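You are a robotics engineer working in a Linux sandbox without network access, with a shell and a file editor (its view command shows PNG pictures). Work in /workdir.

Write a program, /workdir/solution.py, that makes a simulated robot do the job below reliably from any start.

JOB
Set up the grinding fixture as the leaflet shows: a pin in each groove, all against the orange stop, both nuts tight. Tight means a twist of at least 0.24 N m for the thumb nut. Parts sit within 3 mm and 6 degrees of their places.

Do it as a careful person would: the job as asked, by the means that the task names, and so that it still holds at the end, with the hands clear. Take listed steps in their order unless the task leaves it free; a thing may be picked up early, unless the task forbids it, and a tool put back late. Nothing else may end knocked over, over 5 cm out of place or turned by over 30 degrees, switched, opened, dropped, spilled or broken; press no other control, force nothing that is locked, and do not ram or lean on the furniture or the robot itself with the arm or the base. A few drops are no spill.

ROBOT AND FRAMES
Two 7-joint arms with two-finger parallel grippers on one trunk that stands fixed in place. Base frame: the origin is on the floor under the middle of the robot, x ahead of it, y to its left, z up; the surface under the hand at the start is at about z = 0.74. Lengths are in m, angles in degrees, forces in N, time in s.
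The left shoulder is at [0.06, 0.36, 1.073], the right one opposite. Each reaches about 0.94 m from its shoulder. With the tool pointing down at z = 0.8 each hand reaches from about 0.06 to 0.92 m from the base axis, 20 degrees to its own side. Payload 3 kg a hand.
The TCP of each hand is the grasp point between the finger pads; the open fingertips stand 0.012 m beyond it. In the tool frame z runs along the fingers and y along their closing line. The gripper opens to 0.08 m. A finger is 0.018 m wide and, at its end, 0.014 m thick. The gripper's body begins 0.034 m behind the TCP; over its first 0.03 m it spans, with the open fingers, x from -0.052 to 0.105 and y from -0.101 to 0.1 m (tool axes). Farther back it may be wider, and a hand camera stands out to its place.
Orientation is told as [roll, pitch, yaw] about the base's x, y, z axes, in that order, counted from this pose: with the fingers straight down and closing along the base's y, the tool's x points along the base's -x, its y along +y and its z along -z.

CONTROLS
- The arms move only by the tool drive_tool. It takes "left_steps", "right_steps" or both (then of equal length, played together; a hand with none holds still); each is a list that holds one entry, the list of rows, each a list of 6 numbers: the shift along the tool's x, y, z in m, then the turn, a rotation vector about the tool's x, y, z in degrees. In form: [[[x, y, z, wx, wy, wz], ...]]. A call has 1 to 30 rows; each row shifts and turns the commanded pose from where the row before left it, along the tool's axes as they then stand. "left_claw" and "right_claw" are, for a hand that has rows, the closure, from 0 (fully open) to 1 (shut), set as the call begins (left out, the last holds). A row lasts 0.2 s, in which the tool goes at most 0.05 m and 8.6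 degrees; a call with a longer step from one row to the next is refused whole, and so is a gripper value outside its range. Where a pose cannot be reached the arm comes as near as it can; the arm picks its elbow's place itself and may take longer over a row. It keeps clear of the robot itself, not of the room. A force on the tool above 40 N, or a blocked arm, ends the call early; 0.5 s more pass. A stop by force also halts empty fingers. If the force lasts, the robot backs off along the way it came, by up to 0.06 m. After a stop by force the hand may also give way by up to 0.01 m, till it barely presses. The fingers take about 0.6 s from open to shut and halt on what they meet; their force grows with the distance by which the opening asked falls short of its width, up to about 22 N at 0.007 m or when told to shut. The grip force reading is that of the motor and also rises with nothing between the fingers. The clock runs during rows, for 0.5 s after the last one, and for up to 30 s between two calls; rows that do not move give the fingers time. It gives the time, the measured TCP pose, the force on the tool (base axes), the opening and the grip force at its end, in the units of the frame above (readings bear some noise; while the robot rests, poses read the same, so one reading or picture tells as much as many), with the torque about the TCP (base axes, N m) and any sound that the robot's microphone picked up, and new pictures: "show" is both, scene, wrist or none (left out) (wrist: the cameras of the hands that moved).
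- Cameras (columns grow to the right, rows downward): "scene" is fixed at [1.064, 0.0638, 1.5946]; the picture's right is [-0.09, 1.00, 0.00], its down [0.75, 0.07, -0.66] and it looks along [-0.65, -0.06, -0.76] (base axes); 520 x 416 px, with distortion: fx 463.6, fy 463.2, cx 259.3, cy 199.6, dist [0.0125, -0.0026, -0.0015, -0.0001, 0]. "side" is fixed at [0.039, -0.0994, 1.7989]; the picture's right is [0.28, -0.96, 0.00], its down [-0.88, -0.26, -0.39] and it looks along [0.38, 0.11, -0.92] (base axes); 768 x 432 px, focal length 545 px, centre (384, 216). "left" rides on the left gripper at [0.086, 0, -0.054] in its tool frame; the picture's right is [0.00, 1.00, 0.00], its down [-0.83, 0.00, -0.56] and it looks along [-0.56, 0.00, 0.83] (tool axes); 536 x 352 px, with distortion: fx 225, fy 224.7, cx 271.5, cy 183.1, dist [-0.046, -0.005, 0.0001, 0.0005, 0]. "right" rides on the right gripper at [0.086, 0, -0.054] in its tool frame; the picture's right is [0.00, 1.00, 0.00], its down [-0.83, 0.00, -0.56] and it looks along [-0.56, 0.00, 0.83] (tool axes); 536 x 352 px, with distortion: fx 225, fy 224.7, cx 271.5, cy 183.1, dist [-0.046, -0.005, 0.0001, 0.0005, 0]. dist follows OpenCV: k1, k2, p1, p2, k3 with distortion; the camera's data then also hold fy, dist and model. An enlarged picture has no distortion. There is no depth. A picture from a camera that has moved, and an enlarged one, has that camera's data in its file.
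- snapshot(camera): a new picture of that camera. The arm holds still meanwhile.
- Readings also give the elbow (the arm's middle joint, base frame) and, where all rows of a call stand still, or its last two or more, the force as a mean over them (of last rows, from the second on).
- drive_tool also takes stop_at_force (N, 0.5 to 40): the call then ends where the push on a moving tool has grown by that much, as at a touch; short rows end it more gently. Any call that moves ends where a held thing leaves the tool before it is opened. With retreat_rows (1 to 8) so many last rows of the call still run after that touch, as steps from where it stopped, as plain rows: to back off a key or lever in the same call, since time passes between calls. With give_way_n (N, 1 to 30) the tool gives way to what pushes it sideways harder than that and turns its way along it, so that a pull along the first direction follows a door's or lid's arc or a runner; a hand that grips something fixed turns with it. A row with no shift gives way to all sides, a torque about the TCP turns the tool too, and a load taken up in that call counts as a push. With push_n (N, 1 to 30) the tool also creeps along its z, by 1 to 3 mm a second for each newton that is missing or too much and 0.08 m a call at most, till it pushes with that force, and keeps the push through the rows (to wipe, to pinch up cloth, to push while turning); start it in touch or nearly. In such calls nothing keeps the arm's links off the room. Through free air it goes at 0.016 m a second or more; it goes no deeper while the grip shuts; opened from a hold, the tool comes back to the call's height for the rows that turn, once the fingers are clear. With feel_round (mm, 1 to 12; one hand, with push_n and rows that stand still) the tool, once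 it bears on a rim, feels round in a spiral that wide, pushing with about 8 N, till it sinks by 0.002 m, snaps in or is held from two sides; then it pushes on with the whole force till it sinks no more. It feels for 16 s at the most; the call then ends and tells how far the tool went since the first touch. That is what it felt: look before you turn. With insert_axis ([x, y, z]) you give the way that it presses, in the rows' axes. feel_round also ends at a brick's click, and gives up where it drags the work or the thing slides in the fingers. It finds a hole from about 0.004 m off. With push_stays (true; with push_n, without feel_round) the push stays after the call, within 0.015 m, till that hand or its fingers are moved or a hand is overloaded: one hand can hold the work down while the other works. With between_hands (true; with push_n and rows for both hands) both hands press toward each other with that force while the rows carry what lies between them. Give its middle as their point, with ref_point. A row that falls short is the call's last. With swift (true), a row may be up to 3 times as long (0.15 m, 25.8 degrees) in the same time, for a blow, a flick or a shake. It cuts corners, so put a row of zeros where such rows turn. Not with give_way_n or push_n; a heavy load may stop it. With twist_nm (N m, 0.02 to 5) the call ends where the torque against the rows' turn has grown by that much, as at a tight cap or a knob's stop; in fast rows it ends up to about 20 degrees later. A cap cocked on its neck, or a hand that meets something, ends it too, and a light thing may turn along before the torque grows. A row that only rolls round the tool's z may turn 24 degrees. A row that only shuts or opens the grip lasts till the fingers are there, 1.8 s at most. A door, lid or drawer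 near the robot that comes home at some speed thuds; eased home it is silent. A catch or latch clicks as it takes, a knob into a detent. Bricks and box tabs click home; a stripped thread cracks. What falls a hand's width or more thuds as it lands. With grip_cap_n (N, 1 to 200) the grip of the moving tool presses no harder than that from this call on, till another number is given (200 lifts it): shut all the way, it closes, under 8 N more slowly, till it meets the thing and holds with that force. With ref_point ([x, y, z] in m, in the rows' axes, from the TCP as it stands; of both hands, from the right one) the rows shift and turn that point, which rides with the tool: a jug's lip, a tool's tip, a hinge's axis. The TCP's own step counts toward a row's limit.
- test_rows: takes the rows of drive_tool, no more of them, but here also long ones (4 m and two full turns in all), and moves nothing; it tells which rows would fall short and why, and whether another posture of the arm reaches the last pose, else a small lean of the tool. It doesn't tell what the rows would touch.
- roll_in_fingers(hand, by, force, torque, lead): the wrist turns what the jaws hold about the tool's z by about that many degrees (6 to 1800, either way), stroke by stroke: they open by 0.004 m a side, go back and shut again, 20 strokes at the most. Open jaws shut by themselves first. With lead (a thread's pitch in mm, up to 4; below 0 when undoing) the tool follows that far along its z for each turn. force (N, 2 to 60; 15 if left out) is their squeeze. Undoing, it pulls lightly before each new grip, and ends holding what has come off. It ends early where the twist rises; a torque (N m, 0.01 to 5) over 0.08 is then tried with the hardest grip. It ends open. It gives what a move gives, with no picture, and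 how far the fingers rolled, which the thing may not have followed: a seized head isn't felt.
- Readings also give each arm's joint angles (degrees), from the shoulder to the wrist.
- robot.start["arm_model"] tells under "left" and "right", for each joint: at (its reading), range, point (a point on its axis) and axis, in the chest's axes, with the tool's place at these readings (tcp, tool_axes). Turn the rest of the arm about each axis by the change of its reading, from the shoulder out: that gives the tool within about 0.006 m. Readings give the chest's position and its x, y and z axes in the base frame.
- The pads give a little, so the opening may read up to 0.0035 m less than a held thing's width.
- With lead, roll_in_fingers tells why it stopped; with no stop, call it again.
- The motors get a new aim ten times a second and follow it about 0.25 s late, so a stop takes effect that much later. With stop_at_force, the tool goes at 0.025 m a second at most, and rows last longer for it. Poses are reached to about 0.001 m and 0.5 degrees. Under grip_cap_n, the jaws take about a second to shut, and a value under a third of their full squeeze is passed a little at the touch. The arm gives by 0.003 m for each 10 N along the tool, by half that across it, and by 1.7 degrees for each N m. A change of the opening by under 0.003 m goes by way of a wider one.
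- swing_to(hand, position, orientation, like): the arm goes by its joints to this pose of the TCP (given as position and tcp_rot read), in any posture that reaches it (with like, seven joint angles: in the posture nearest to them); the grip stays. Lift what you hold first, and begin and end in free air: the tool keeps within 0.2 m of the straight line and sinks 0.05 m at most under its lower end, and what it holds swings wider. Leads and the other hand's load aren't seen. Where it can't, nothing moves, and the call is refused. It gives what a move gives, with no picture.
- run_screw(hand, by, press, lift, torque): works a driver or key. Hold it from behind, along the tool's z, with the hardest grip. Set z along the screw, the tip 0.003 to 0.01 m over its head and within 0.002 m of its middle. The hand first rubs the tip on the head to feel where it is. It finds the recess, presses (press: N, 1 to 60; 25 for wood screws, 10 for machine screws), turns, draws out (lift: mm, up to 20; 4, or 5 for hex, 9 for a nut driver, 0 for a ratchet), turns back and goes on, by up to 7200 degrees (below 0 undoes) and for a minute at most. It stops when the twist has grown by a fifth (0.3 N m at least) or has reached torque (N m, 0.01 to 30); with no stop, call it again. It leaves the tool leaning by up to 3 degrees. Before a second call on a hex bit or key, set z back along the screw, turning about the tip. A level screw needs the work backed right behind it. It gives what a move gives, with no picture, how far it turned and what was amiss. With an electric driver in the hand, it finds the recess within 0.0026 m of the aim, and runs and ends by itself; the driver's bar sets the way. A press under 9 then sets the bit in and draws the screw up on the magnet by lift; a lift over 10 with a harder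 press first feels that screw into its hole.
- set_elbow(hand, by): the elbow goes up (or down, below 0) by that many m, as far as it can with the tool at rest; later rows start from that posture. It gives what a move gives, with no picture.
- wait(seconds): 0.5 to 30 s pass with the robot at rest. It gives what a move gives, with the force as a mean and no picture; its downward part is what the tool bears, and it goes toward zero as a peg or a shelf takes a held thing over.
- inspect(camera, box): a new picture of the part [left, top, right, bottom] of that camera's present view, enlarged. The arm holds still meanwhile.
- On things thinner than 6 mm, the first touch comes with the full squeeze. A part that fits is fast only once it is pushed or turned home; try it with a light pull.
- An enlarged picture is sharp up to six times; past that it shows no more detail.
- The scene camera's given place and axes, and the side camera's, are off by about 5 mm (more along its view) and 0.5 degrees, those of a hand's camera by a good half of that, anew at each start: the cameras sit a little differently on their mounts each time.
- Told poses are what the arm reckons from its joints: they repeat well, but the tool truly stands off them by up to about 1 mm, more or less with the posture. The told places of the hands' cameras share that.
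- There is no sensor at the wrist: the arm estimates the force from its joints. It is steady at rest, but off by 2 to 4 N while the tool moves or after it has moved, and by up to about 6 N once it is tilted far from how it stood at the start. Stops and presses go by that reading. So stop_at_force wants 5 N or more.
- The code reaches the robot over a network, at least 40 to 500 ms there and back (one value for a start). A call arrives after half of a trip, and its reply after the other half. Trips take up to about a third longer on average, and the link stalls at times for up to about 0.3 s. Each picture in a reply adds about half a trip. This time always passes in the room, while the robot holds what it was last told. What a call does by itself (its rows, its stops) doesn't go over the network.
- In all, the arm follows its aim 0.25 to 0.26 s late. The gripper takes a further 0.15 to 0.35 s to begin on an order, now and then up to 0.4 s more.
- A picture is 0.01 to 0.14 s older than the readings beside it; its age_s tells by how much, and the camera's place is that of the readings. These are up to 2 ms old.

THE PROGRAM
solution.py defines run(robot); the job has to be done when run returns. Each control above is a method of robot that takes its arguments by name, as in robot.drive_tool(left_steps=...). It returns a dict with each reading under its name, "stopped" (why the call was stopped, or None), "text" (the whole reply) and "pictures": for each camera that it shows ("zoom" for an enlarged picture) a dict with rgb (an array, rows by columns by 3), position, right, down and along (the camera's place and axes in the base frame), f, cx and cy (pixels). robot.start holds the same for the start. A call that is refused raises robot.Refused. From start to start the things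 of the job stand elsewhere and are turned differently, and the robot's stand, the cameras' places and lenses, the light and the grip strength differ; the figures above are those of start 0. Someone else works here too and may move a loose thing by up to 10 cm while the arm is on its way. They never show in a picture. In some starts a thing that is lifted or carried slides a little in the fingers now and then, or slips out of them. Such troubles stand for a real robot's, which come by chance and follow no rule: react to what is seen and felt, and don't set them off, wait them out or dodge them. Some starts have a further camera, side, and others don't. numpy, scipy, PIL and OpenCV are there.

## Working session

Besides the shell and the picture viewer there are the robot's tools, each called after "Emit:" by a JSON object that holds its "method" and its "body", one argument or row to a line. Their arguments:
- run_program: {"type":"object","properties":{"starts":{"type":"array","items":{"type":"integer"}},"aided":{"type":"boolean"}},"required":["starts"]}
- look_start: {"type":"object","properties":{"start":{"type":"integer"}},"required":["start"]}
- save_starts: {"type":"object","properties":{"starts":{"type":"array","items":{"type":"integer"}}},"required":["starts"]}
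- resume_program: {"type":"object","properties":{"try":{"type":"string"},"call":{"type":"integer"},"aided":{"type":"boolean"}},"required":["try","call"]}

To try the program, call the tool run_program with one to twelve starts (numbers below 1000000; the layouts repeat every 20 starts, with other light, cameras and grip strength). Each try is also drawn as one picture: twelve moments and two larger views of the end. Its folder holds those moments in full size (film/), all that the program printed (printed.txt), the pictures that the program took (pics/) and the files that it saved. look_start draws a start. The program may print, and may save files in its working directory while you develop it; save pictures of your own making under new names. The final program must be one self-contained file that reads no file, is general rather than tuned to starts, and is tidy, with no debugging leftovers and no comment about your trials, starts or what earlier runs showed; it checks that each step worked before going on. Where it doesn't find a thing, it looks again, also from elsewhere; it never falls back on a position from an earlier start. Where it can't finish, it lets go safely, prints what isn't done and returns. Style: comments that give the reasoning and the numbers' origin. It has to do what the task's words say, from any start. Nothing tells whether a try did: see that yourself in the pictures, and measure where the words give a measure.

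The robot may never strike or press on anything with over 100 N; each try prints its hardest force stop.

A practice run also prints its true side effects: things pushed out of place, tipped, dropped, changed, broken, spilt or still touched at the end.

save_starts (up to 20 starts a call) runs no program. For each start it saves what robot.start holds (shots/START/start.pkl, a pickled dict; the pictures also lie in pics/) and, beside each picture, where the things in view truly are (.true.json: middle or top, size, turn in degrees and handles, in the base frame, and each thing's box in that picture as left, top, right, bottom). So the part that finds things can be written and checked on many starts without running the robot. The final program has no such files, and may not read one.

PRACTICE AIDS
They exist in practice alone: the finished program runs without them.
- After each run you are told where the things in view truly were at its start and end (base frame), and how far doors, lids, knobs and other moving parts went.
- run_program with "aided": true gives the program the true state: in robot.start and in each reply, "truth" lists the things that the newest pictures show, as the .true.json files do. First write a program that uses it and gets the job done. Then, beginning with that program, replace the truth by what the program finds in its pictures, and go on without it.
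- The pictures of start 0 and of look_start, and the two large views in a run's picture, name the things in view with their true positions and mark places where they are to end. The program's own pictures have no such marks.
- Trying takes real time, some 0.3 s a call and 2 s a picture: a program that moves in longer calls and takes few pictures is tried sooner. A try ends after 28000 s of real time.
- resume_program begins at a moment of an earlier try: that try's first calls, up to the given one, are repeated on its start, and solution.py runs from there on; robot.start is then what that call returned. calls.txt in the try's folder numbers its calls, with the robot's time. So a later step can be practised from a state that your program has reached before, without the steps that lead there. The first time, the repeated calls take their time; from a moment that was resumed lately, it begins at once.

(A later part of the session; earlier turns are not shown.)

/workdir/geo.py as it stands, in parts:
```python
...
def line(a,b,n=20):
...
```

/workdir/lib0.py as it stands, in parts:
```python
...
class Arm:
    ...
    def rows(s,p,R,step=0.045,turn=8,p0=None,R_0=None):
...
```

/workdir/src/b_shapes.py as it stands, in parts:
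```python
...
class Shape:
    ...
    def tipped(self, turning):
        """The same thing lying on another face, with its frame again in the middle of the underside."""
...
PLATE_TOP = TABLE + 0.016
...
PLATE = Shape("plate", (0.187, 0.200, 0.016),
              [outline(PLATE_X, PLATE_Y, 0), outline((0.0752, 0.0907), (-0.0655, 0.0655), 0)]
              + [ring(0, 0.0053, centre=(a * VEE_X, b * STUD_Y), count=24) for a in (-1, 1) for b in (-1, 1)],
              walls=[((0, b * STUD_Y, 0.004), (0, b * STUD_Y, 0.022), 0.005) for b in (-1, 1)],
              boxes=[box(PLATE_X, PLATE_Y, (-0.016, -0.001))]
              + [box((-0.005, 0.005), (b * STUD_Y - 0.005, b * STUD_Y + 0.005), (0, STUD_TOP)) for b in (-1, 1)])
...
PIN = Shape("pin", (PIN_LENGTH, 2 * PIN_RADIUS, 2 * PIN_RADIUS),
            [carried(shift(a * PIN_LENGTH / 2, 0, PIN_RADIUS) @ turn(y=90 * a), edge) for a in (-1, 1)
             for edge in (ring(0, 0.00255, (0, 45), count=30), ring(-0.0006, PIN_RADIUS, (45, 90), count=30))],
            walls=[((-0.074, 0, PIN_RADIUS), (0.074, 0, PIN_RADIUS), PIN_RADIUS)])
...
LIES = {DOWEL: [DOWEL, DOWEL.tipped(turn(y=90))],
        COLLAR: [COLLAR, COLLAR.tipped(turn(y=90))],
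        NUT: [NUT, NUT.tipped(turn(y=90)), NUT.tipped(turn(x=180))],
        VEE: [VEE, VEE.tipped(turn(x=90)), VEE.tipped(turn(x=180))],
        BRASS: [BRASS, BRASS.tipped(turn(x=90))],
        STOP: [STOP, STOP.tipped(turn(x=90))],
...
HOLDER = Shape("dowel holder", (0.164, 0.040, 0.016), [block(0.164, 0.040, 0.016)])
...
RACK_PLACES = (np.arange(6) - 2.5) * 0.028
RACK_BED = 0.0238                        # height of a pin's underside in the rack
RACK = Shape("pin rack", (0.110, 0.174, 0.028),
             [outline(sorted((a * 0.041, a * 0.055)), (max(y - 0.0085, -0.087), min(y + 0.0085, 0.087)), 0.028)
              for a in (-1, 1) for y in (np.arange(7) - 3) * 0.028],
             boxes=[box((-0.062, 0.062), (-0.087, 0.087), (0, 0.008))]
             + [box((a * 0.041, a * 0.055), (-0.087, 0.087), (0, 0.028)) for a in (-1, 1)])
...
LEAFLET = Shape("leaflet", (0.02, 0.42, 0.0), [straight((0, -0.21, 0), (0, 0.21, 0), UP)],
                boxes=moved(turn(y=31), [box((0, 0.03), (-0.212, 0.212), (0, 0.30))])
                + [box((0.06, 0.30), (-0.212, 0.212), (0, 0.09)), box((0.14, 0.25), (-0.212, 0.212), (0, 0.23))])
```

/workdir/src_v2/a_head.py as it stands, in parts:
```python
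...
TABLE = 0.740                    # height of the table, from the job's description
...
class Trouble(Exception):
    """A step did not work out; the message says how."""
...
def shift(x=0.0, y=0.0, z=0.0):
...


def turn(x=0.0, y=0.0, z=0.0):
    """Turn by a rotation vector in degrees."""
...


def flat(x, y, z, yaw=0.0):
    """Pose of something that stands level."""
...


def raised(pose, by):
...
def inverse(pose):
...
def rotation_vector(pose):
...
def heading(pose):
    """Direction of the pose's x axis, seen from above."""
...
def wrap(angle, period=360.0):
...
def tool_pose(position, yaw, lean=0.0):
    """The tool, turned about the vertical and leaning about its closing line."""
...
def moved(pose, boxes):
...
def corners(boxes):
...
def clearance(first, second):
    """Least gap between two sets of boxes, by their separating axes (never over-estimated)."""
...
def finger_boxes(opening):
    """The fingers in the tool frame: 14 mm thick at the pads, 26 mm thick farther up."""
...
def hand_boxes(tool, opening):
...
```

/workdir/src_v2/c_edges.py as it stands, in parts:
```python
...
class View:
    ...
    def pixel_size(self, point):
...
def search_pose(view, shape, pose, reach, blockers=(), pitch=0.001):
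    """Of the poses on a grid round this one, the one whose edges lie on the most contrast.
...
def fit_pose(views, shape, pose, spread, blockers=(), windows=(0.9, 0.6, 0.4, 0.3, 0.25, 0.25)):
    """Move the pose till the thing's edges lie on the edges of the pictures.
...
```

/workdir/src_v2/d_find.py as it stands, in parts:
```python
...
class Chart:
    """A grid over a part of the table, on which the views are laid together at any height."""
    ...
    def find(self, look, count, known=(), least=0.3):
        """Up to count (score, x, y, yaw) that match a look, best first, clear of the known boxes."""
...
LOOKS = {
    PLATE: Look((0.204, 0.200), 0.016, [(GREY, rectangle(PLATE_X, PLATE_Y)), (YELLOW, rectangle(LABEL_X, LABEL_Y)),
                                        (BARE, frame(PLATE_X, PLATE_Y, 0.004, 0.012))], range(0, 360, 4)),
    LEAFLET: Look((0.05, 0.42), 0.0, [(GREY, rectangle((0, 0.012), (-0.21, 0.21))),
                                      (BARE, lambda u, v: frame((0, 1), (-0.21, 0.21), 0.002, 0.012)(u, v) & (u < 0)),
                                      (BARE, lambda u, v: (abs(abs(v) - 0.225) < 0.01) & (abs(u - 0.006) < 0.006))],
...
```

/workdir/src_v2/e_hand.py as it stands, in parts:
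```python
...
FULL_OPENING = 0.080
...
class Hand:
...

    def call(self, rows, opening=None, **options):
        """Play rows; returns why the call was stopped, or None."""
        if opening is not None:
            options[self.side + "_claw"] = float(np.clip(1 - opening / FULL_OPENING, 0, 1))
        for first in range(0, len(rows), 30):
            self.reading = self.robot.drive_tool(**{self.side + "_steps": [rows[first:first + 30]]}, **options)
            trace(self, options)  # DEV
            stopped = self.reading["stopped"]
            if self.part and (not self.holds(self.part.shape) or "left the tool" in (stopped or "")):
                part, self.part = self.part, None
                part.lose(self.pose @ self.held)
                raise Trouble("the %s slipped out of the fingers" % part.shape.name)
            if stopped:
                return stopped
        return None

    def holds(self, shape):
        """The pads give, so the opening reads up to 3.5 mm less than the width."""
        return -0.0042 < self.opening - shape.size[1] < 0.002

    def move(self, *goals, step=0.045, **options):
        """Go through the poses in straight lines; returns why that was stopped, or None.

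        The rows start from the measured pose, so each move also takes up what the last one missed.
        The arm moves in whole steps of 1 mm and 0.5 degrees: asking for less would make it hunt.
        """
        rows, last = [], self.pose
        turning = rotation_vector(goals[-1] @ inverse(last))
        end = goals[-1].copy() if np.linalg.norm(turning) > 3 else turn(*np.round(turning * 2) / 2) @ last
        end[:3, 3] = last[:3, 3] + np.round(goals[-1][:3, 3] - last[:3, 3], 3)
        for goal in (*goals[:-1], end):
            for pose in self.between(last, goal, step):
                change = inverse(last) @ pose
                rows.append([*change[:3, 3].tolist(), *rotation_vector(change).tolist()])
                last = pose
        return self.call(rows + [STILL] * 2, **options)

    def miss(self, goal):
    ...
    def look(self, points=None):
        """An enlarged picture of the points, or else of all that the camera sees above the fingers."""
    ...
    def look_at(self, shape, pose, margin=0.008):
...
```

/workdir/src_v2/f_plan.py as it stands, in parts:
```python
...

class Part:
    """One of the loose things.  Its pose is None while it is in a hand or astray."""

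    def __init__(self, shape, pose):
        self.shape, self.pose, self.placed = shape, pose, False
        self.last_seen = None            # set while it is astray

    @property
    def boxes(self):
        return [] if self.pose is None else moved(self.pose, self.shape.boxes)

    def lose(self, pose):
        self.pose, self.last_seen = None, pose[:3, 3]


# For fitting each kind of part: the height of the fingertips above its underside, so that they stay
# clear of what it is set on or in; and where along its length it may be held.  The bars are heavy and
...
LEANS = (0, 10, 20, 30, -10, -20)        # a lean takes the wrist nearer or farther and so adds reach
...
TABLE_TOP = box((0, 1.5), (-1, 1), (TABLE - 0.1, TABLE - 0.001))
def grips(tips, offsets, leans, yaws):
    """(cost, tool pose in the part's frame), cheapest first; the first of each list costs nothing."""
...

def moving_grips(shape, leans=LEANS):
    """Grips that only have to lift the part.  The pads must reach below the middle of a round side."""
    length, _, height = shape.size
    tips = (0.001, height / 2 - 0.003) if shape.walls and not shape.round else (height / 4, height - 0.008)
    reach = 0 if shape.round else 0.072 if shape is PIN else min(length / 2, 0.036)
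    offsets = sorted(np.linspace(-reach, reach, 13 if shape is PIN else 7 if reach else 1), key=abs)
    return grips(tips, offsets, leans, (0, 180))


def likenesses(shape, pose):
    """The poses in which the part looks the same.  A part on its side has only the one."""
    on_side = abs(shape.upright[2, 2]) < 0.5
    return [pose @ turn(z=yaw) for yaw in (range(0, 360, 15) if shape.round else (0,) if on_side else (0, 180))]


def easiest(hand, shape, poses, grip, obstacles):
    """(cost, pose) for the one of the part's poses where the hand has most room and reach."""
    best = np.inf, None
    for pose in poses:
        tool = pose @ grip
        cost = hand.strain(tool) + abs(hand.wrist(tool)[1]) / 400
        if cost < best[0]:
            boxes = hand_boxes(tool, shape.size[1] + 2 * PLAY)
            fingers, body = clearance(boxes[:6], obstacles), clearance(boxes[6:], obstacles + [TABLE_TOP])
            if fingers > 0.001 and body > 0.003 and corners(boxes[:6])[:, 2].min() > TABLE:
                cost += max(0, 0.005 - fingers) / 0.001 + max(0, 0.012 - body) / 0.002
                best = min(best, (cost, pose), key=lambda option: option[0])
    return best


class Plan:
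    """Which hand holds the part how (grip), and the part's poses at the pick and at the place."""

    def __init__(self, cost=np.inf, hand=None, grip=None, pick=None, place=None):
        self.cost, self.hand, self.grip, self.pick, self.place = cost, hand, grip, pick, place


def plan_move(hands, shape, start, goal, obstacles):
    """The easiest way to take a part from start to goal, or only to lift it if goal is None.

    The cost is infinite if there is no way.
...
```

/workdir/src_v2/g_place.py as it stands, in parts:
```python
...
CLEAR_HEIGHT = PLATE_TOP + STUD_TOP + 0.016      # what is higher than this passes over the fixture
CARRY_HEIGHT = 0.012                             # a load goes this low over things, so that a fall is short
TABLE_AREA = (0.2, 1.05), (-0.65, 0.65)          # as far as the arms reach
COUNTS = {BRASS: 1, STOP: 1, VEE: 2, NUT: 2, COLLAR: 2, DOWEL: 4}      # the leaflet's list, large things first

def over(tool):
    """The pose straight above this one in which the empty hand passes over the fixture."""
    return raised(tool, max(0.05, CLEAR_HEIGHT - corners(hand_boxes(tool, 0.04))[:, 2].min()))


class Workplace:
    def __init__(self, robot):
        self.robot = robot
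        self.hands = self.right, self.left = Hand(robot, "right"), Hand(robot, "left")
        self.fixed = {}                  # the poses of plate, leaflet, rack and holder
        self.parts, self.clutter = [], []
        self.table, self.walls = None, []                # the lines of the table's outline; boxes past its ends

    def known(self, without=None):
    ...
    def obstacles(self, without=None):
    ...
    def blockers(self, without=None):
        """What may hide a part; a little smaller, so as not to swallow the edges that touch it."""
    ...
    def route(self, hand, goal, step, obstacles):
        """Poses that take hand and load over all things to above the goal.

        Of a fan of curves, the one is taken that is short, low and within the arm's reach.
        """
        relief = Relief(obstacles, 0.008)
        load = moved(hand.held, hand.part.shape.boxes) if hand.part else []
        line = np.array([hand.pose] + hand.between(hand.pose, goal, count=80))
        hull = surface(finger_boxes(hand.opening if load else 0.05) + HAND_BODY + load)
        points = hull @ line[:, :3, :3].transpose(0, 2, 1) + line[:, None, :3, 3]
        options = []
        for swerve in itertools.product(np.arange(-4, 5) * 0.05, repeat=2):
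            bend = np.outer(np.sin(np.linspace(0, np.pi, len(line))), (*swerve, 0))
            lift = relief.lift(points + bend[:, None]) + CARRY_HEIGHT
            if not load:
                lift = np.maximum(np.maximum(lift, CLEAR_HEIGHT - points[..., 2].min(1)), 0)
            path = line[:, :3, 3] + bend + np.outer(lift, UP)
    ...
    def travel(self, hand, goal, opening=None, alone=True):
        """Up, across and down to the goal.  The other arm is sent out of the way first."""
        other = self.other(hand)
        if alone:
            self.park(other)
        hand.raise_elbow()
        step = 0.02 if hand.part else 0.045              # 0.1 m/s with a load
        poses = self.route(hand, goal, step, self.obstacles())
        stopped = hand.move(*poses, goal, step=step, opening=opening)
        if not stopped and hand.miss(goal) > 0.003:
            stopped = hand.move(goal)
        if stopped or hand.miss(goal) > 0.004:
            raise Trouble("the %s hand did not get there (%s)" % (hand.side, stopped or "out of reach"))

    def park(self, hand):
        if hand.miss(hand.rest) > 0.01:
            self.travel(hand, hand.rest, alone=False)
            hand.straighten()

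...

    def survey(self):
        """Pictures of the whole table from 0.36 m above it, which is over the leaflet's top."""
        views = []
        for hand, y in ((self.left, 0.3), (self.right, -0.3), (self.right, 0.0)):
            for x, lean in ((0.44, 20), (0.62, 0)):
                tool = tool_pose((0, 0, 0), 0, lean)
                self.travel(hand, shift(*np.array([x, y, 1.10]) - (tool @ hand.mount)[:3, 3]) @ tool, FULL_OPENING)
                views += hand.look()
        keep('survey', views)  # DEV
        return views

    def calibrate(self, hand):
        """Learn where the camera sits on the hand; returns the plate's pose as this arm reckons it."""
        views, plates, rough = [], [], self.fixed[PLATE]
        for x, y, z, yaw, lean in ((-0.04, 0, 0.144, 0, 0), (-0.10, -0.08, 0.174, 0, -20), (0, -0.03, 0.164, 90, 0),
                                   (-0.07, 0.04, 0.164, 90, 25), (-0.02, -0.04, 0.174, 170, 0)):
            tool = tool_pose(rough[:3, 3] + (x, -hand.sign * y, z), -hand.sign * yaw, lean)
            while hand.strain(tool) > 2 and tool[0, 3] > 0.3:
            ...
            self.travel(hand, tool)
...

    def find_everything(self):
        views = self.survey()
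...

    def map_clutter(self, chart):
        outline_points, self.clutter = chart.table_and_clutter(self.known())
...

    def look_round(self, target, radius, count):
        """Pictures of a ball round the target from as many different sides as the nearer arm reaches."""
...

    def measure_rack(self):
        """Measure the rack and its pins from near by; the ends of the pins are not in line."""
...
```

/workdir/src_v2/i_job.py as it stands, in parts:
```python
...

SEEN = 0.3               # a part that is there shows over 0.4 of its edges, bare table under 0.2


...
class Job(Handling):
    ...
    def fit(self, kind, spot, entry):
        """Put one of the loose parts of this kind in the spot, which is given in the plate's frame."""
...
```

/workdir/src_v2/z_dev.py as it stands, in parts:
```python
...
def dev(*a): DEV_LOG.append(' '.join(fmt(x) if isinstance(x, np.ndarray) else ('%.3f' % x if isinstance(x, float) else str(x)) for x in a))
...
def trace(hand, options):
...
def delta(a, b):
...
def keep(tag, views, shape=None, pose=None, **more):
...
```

View /workdir/view/a.png

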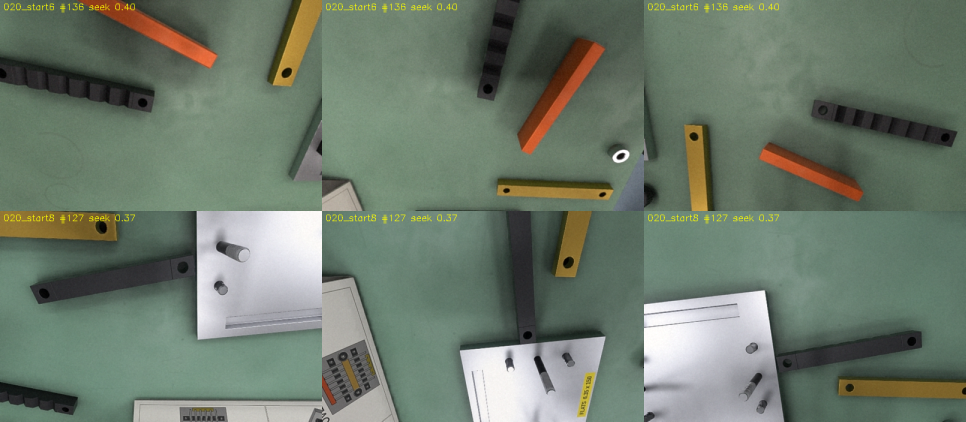

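```bash
cd /workdir && cat > edit.py <<'E'
def sub(f,a,b,n=1):
    s=open('/workdir/src/'+f).read(); assert s.count(a)>=1,(f,a[:60]); open('/workdir/src/'+f,'w').write(s.replace(a,b) if n==0 else s.replace(a,b,n))
def between(f,a,b,new):
    """replace from the start of a up to (not including) b"""
    s=open('/workdir/src/'+f).read(); i=s.index(a); j=s.index(b,i+len(a)) if b else len(s); open('/workdir/src/'+f,'w').write(s[:i]+new+s[j:])
E
python3 - <<'E'
from edit import *
# ---- hand
between('e_hand.py','    def call(self, rows','    def move(self','''    def call(self, rows, opening=None, **options):
        """Play rows; returns why the call was stopped, or None."""
        if opening is not None:
            options[self.side + "_claw"] = float(np.clip(1 - opening / FULL_OPENING, 0, 1))
        for first in range(0, len(rows), 30):
            self.reading = self.robot.drive_tool(**{self.side + "_steps": [rows[first:first + 30]]}, **options)
            trace(self, options)  # DEV
            stopped = self.reading["stopped"]
            if self.part and (stopped or not self.holds(self.part.shape)):
                self.check_load(stopped or "")
            if stopped:
                return stopped
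        return None

    def check_load(self, stopped):
        """Once the fingers have had time to shut, they tell whether the load is still there."""
        if "left the tool" in stopped or not self.holds(self.part.shape):
            self.reading = self.robot.wait(seconds=1.5)
            if self.opening < 0.002:
                part, self.part = self.part, None
                part.lose(self.pose @ self.held)
                raise Trouble("the %s slipped out of the fingers" % part.shape.name)

    def holds(self, shape):
        """The pads give, so the opening reads up to 3.5 mm less than the width."""
        return -0.0042 < self.opening - shape.size[1] < 0.002

''')
# ---- plan
between('f_plan.py','class Part:','# For fitting each','''class Part:
    """One of the loose things.  Its pose is None while it is in a hand or astray."""

    def __init__(self, shape, pose):
        self.shape, self.pose, self.placed = shape, pose, False
        self.last_seen = None            # set while it is astray

    @property
    def boxes(self):
        return [] if self.pose is None else moved(self.pose, self.shape.boxes)

    def lose(self, pose):
        self.pose, self.last_seen, self.placed = None, pose[:3, 3], False


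''')
between('f_plan.py','def moving_grips','def likenesses','''def moving_grips(shape, leans=LEANS):
    """Grips that only have to lift the part.  The pads must reach below the middle of a round side."""
    length, _, height = shape.size
    if height > 0.1:                     # a bar on its end
        tips = (height / 2 - 0.012,)
    elif (shape.kind.round or shape is PIN) and not shape.round:
        tips = (0.001, max(0.001, height / 2 - 0.004))
    else:
        tips = (height / 4, height - 0.008)
    reach = 0 if shape.round else 0.072 if shape is PIN else min(length / 2, 0.036)
    offsets = sorted(np.linspace(-reach, reach, 13 if shape is PIN else 7 if reach else 1), key=abs)
    return grips(tips, offsets, leans, (0, 180))


def quarter_turns(shape):
    """Ways to turn a fallen part about the closing line: (grip, shape afterwards, its frame in the present one).

    The hand leans one way to take the part and the other way to set it down.  Its camera lets it lean by
    28 degrees only to that side and the table ends the other lean, so gravity may have to do the last bit.
    A bar on its side or back needs two such turns, by way of standing on its end.
    """
    on_end = shape.size[2] > 0.1
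    for short in (0, 5, 10, 15):
        for _, grip in moving_grips(shape, (70, 80) if on_end else (-28, -20, -10)):
            way = np.sign(grip[1, 1]) * (-1 if on_end else 1)
            turning = turn(y=90 * way) @ turn(*rotation_vector(shape.upright))
            if turning[2, 2] < -0.5 and len(LIES[shape.kind]) == 3:
                continue                 # it would end upside down
            after = shape.kind if abs(turning[2, 2]) > 0.5 else shape.kind.tipped(turning)
            length, _, height = after.size
            sag = length / 2 * np.sin(np.radians(short))
            frame = shift(z=shape.size[2] / 2) @ turn(y=way * (short - 90)) @ shift(z=-height / 2 - sag)
            boxes = hand_boxes(inverse(frame) @ grip, shape.size[1])
            # It comes to rest if the tilt that is left is under half of what would topple it.
            if corners(boxes[:6])[:, 2].min() > 0.002 and corners(boxes[6:])[:, 2].min() > 0.0045 \\
                    and short < np.degrees(np.arctan(length / height)) / 2:
                yield grip, after, frame


''')
sub('f_plan.py','''            fingers, body = clearance(boxes[:6], obstacles), clearance(boxes[6:], obstacles + [TABLE_TOP])
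''','''            fingers = clearance(boxes[:6], obstacles)
            body = clearance(boxes[6:], obstacles + [TABLE_TOP] + moved(pose, shape.boxes))
''')
# ---- workplace
sub('g_place.py','''CARRY_HEIGHT = 0.012                             # a load goes this low over things, so that a fall is short
''','''CARRY_HEIGHT = 0.022     # a load goes low, for a short fall; yet it is out of the fingers before it would drag
''')
between('g_place.py','def over(tool):','class Workplace','''def over(tool, height=CLEAR_HEIGHT):
    """The pose straight above this one in which the empty hand passes over the fixture."""
    return raised(tool, max(0.05, max(height, CLEAR_HEIGHT) - corners(hand_boxes(tool, 0.04)[:6])[:, 2].min()))


''')
sub('g_place.py','finger_boxes(hand.opening if load else 0.05)','finger_boxes(hand.opening if load else FULL_OPENING)')
between('g_place.py','        step = 0.02 if hand.part','    def park','''        # With a load the arm feels its way, since a load that has slid might catch on something.
        care = {"step": 0.02, "stop_at_force": 15} if hand.part else {"step": 0.045}
        poses = self.route(hand, goal, care["step"], self.obstacles())
        stopped = opening is not None and hand.miss(poses[0]) > 0.005 and hand.move(poses.pop(0))
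        stopped = stopped or hand.move(*poses, goal, opening=opening, **care)
        if not stopped and hand.miss(goal) > 0.003:
            stopped = hand.move(goal)
        if stopped or hand.miss(goal) > 0.004:
            raise Trouble("the %s hand did not get there (%s)" % (hand.side, stopped or "out of reach"))

''')
between('g_place.py','    def survey(self):','    def calibrate','''    def survey(self):
        """Pictures of the whole table from 0.36 m above it, which is over the leaflet's top.

        Each survey looks from other places than the one before.
        """
        views, aside = [], (0, 0.05, -0.05)[self.surveys % 3]
        self.surveys += 1
        for hand, y in ((self.left, 0.3), (self.right, -0.3), (self.right, 0.0)):
            for x, lean in ((0.44, 20), (0.62, 0)):
                tool, eye = tool_pose((0, 0, 0), 0, lean), np.array([x + aside, y + aside, 1.10])
                self.travel(hand, shift(*eye - (tool @ hand.mount)[:3, 3]) @ tool, FULL_OPENING)
                views += hand.look()
        keep('survey', views)  # DEV
        return views

''')
sub('g_place.py','''        self.parts, self.clutter = [], []
''','''        self.parts, self.clutter, self.surveys = [], [], 0
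''')
between('g_place.py','    def find_everything(self):','    def map_clutter','''    def spot(self, views, shape, count):
        """Poses of up to so many things of this shape that stand on the table and are not known yet."""
        chart, found = Chart(views, *TABLE_AREA, 0.0015 if shape.round else 0.003), []
        for score, x, y, yaw in chart.find(LOOKS[shape], count + (0 if shape.round else 2), self.known(), 0.45):
            pose = flat(x, y, TABLE, yaw)
            if not shape.round:          # other things of that size and colour do not have these edges
                view = max(views, key=lambda v: len(v.edges(shape, pose, ())[0]) / v.pixel_size(pose[:3, 3]))
                pose, edges = search_pose(view, shape, pose, (0.007, 0.007, 0, 0, 0, 5))
                dev('EDGES', shape.name, score, edges, pose[:2, 3] * 1e3, heading(pose))  # DEV
                score *= edges / 0.5
            if score > 0.45:
                found.append((score, pose))
                dev('FOUND', shape.name, score, pose[:2, 3] * 1e3, heading(pose))  # DEV
        return [pose for _, pose in sorted(found, key=lambda each: -each[0])[:count]]

    def find_everything(self):
        self.fixed, self.parts = {}, []
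        views = self.survey()
        chart = Chart(views, *TABLE_AREA, 0.003)
        for shape, height, least in ((PLATE, PLATE_TOP, 0.45), (LEAFLET, TABLE, 0.7)):
            for _, x, y, yaw in chart.find(LOOKS[shape], 1, self.known(), least):
                self.fixed[shape] = flat(x, y, height, yaw)
        if PLATE not in self.fixed:
            raise Trouble("the plate is not in sight")
        plates = [self.calibrate(hand) for hand in self.hands]
        self.fixed[PLATE] = flat(*plates[0][:2, 3], PLATE_TOP, heading(plates[0]))
        for hand, plate in zip(self.hands, plates):
            hand.frame = self.fixed[PLATE] @ inverse(plate) @ hand.frame
        for _, x, y, yaw in chart.find(LOOKS[LEAFLET], 1, least=0.7):      # again, now that the cameras are known
            self.fixed[LEAFLET] = flat(x, y, TABLE, yaw)
        for again in (False, True):
            views = self.survey() if again else views
            for shape, count in {RACK: 1, **COUNTS, HOLDER: 1}.items():
                count -= sum(part.shape is shape for part in self.parts) + (shape in self.fixed)
                for pose in self.spot(views, shape, count) if count else ():
                    if shape in COUNTS:
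                        self.parts.append(Part(shape, pose))
                    else:
                        self.fixed[shape] = pose
            if RACK in self.fixed and len(self.parts) == sum(COUNTS.values()):
                break
        if RACK not in self.fixed:
            raise Trouble("the pin rack is not in sight")
        self.parts += [Part(PIN, self.fixed[RACK] @ shift(0, y, RACK_BED)) for y in RACK_PLACES]
        self.map_clutter(Chart(views, *TABLE_AREA, 0.003))

''')
between('g_place.py','    def measure_rack(self):',None,'''    def carry_along(self, shape, pose, parts):
        """Note a new pose of the plate or the rack, and of the parts on it."""
        for part in parts:
            part.pose = pose @ inverse(self.fixed[shape]) @ part.pose
        self.fixed[shape] = pose

    def measure_rack(self):
        """Measure the rack and its pins from near by; the ends of the pins are not in line."""
        rough = self.fixed[RACK]
        pins = [part for part in self.parts if part.shape is PIN and not part.placed
                and clearance(part.boxes, moved(rough, RACK.boxes)) < 0]
        if not pins:
            return
        hand = self.left if rough[1, 3] > 0 else self.right
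        self.travel(hand, flat(*rough[:3, 3], wrap(heading(rough), 180)) @ tool_pose((-0.03, 0, 0.15), 0), FULL_OPENING)
        view = hand.look_at(RACK, rough, 0.025)
        rack, _ = search_pose(view, RACK, rough, (0.02, 0.02, 0, 0, 0, 8), pitch=0.002)
        rack, share = fit_pose([view], RACK, rack, (0.003, 0.003, 0.0005, 0, 0, 2), windows=(1.5, 1, 0.6, 0.4, 0.3, 0.25))
        keep('rack', [view], RACK, rack, share=share)  # DEV
        dev('RACK', share, delta(rough, rack))  # DEV
        if share < SEEN:
            views = self.survey()
            self.carry_along(RACK, shift(x=9) @ rough, pins)         # so that it does not hide itself
            self.carry_along(RACK, (self.spot(views, RACK, 1) + [rough])[0], pins)
            raise Trouble("the rack is not where it was")
        self.carry_along(RACK, rack, pins)
        for part in pins:
            pose, _ = search_pose(view, PIN, part.pose, (0.006, 0, 0, 0, 0, 0), pitch=0.0005)
            part.pose, share = fit_pose([view], PIN, pose, (0.001, 0.0003, 0, 0, 0, 0))
            dev('PIN', share, delta(pose, part.pose))  # DEV

    def measure_fixture(self):
        """After a mishap: the plate is not fastened, and a falling part may have knocked others out."""
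        old, placed = self.fixed[PLATE], [part for part in self.parts if part.placed]
        views = self.look_round(old[:3, 3], 0.105, 3)
        if not views:
            raise Trouble("no camera gets a look at the plate")
        covers = [(middle, half - 0.001) for part in placed for middle, half in part.boxes]
        starts = [old] + [search_pose(view, PLATE, old, (0.036, 0.036, 0, 0, 0, 10), covers, 0.003)[0] for view in views]
        fits = [fit_pose(views, PLATE, start, (0.003, 0.003, 0, 0, 0, 2), moved(start @ inverse(old), covers),
                         windows=(2.5, 1.5, 1, 0.7, 0.5, 0.4, 0.4)) for start in starts]
        plate, share = max(fits, key=lambda fit: fit[1])
        keep('plate', views, PLATE, plate, share=share)  # DEV
        dev('PLATE', share, delta(old, plate))  # DEV
        if share < SEEN:
            raise Trouble("the plate is not where it was")
        if apart(PLATE, old, plate) > 0.0008:            # less than that is this measurement's own error
            self.carry_along(PLATE, plate, placed)
        for part in placed:
            others = self.blockers(part)
            shown, whole = (sum(len(view.edges(part.shape, part.pose, boxes)[0]) for view in views) for boxes in (others, ()))
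            share = fit_pose(views, part.shape, part.pose, (0.001, 0.001, 0.0005, 0, 0, 0.5), others)[1]
            dev('AUDIT', part.shape.name, shown / max(whole, 1), share)  # DEV
            if shown > 0.5 * whole and share < SEEN:
                part.lose(part.pose)
''')
sub('g_place.py','TABLE_AREA = (0.2','''SEEN = 0.3               # a part that is there shows over 0.4 of its edges, bare table under 0.2
TABLE_AREA = (0.2''')
sub('g_place.py','def over(tool','''def apart(shape, first, second):
    """How far any corner of the thing moves from the first pose to the second."""
    return np.linalg.norm(corners(moved(first, shape.boxes)) - corners(moved(second, shape.boxes)), axis=1).max()


def over(tool''')
E
```

```text
(no output)
```

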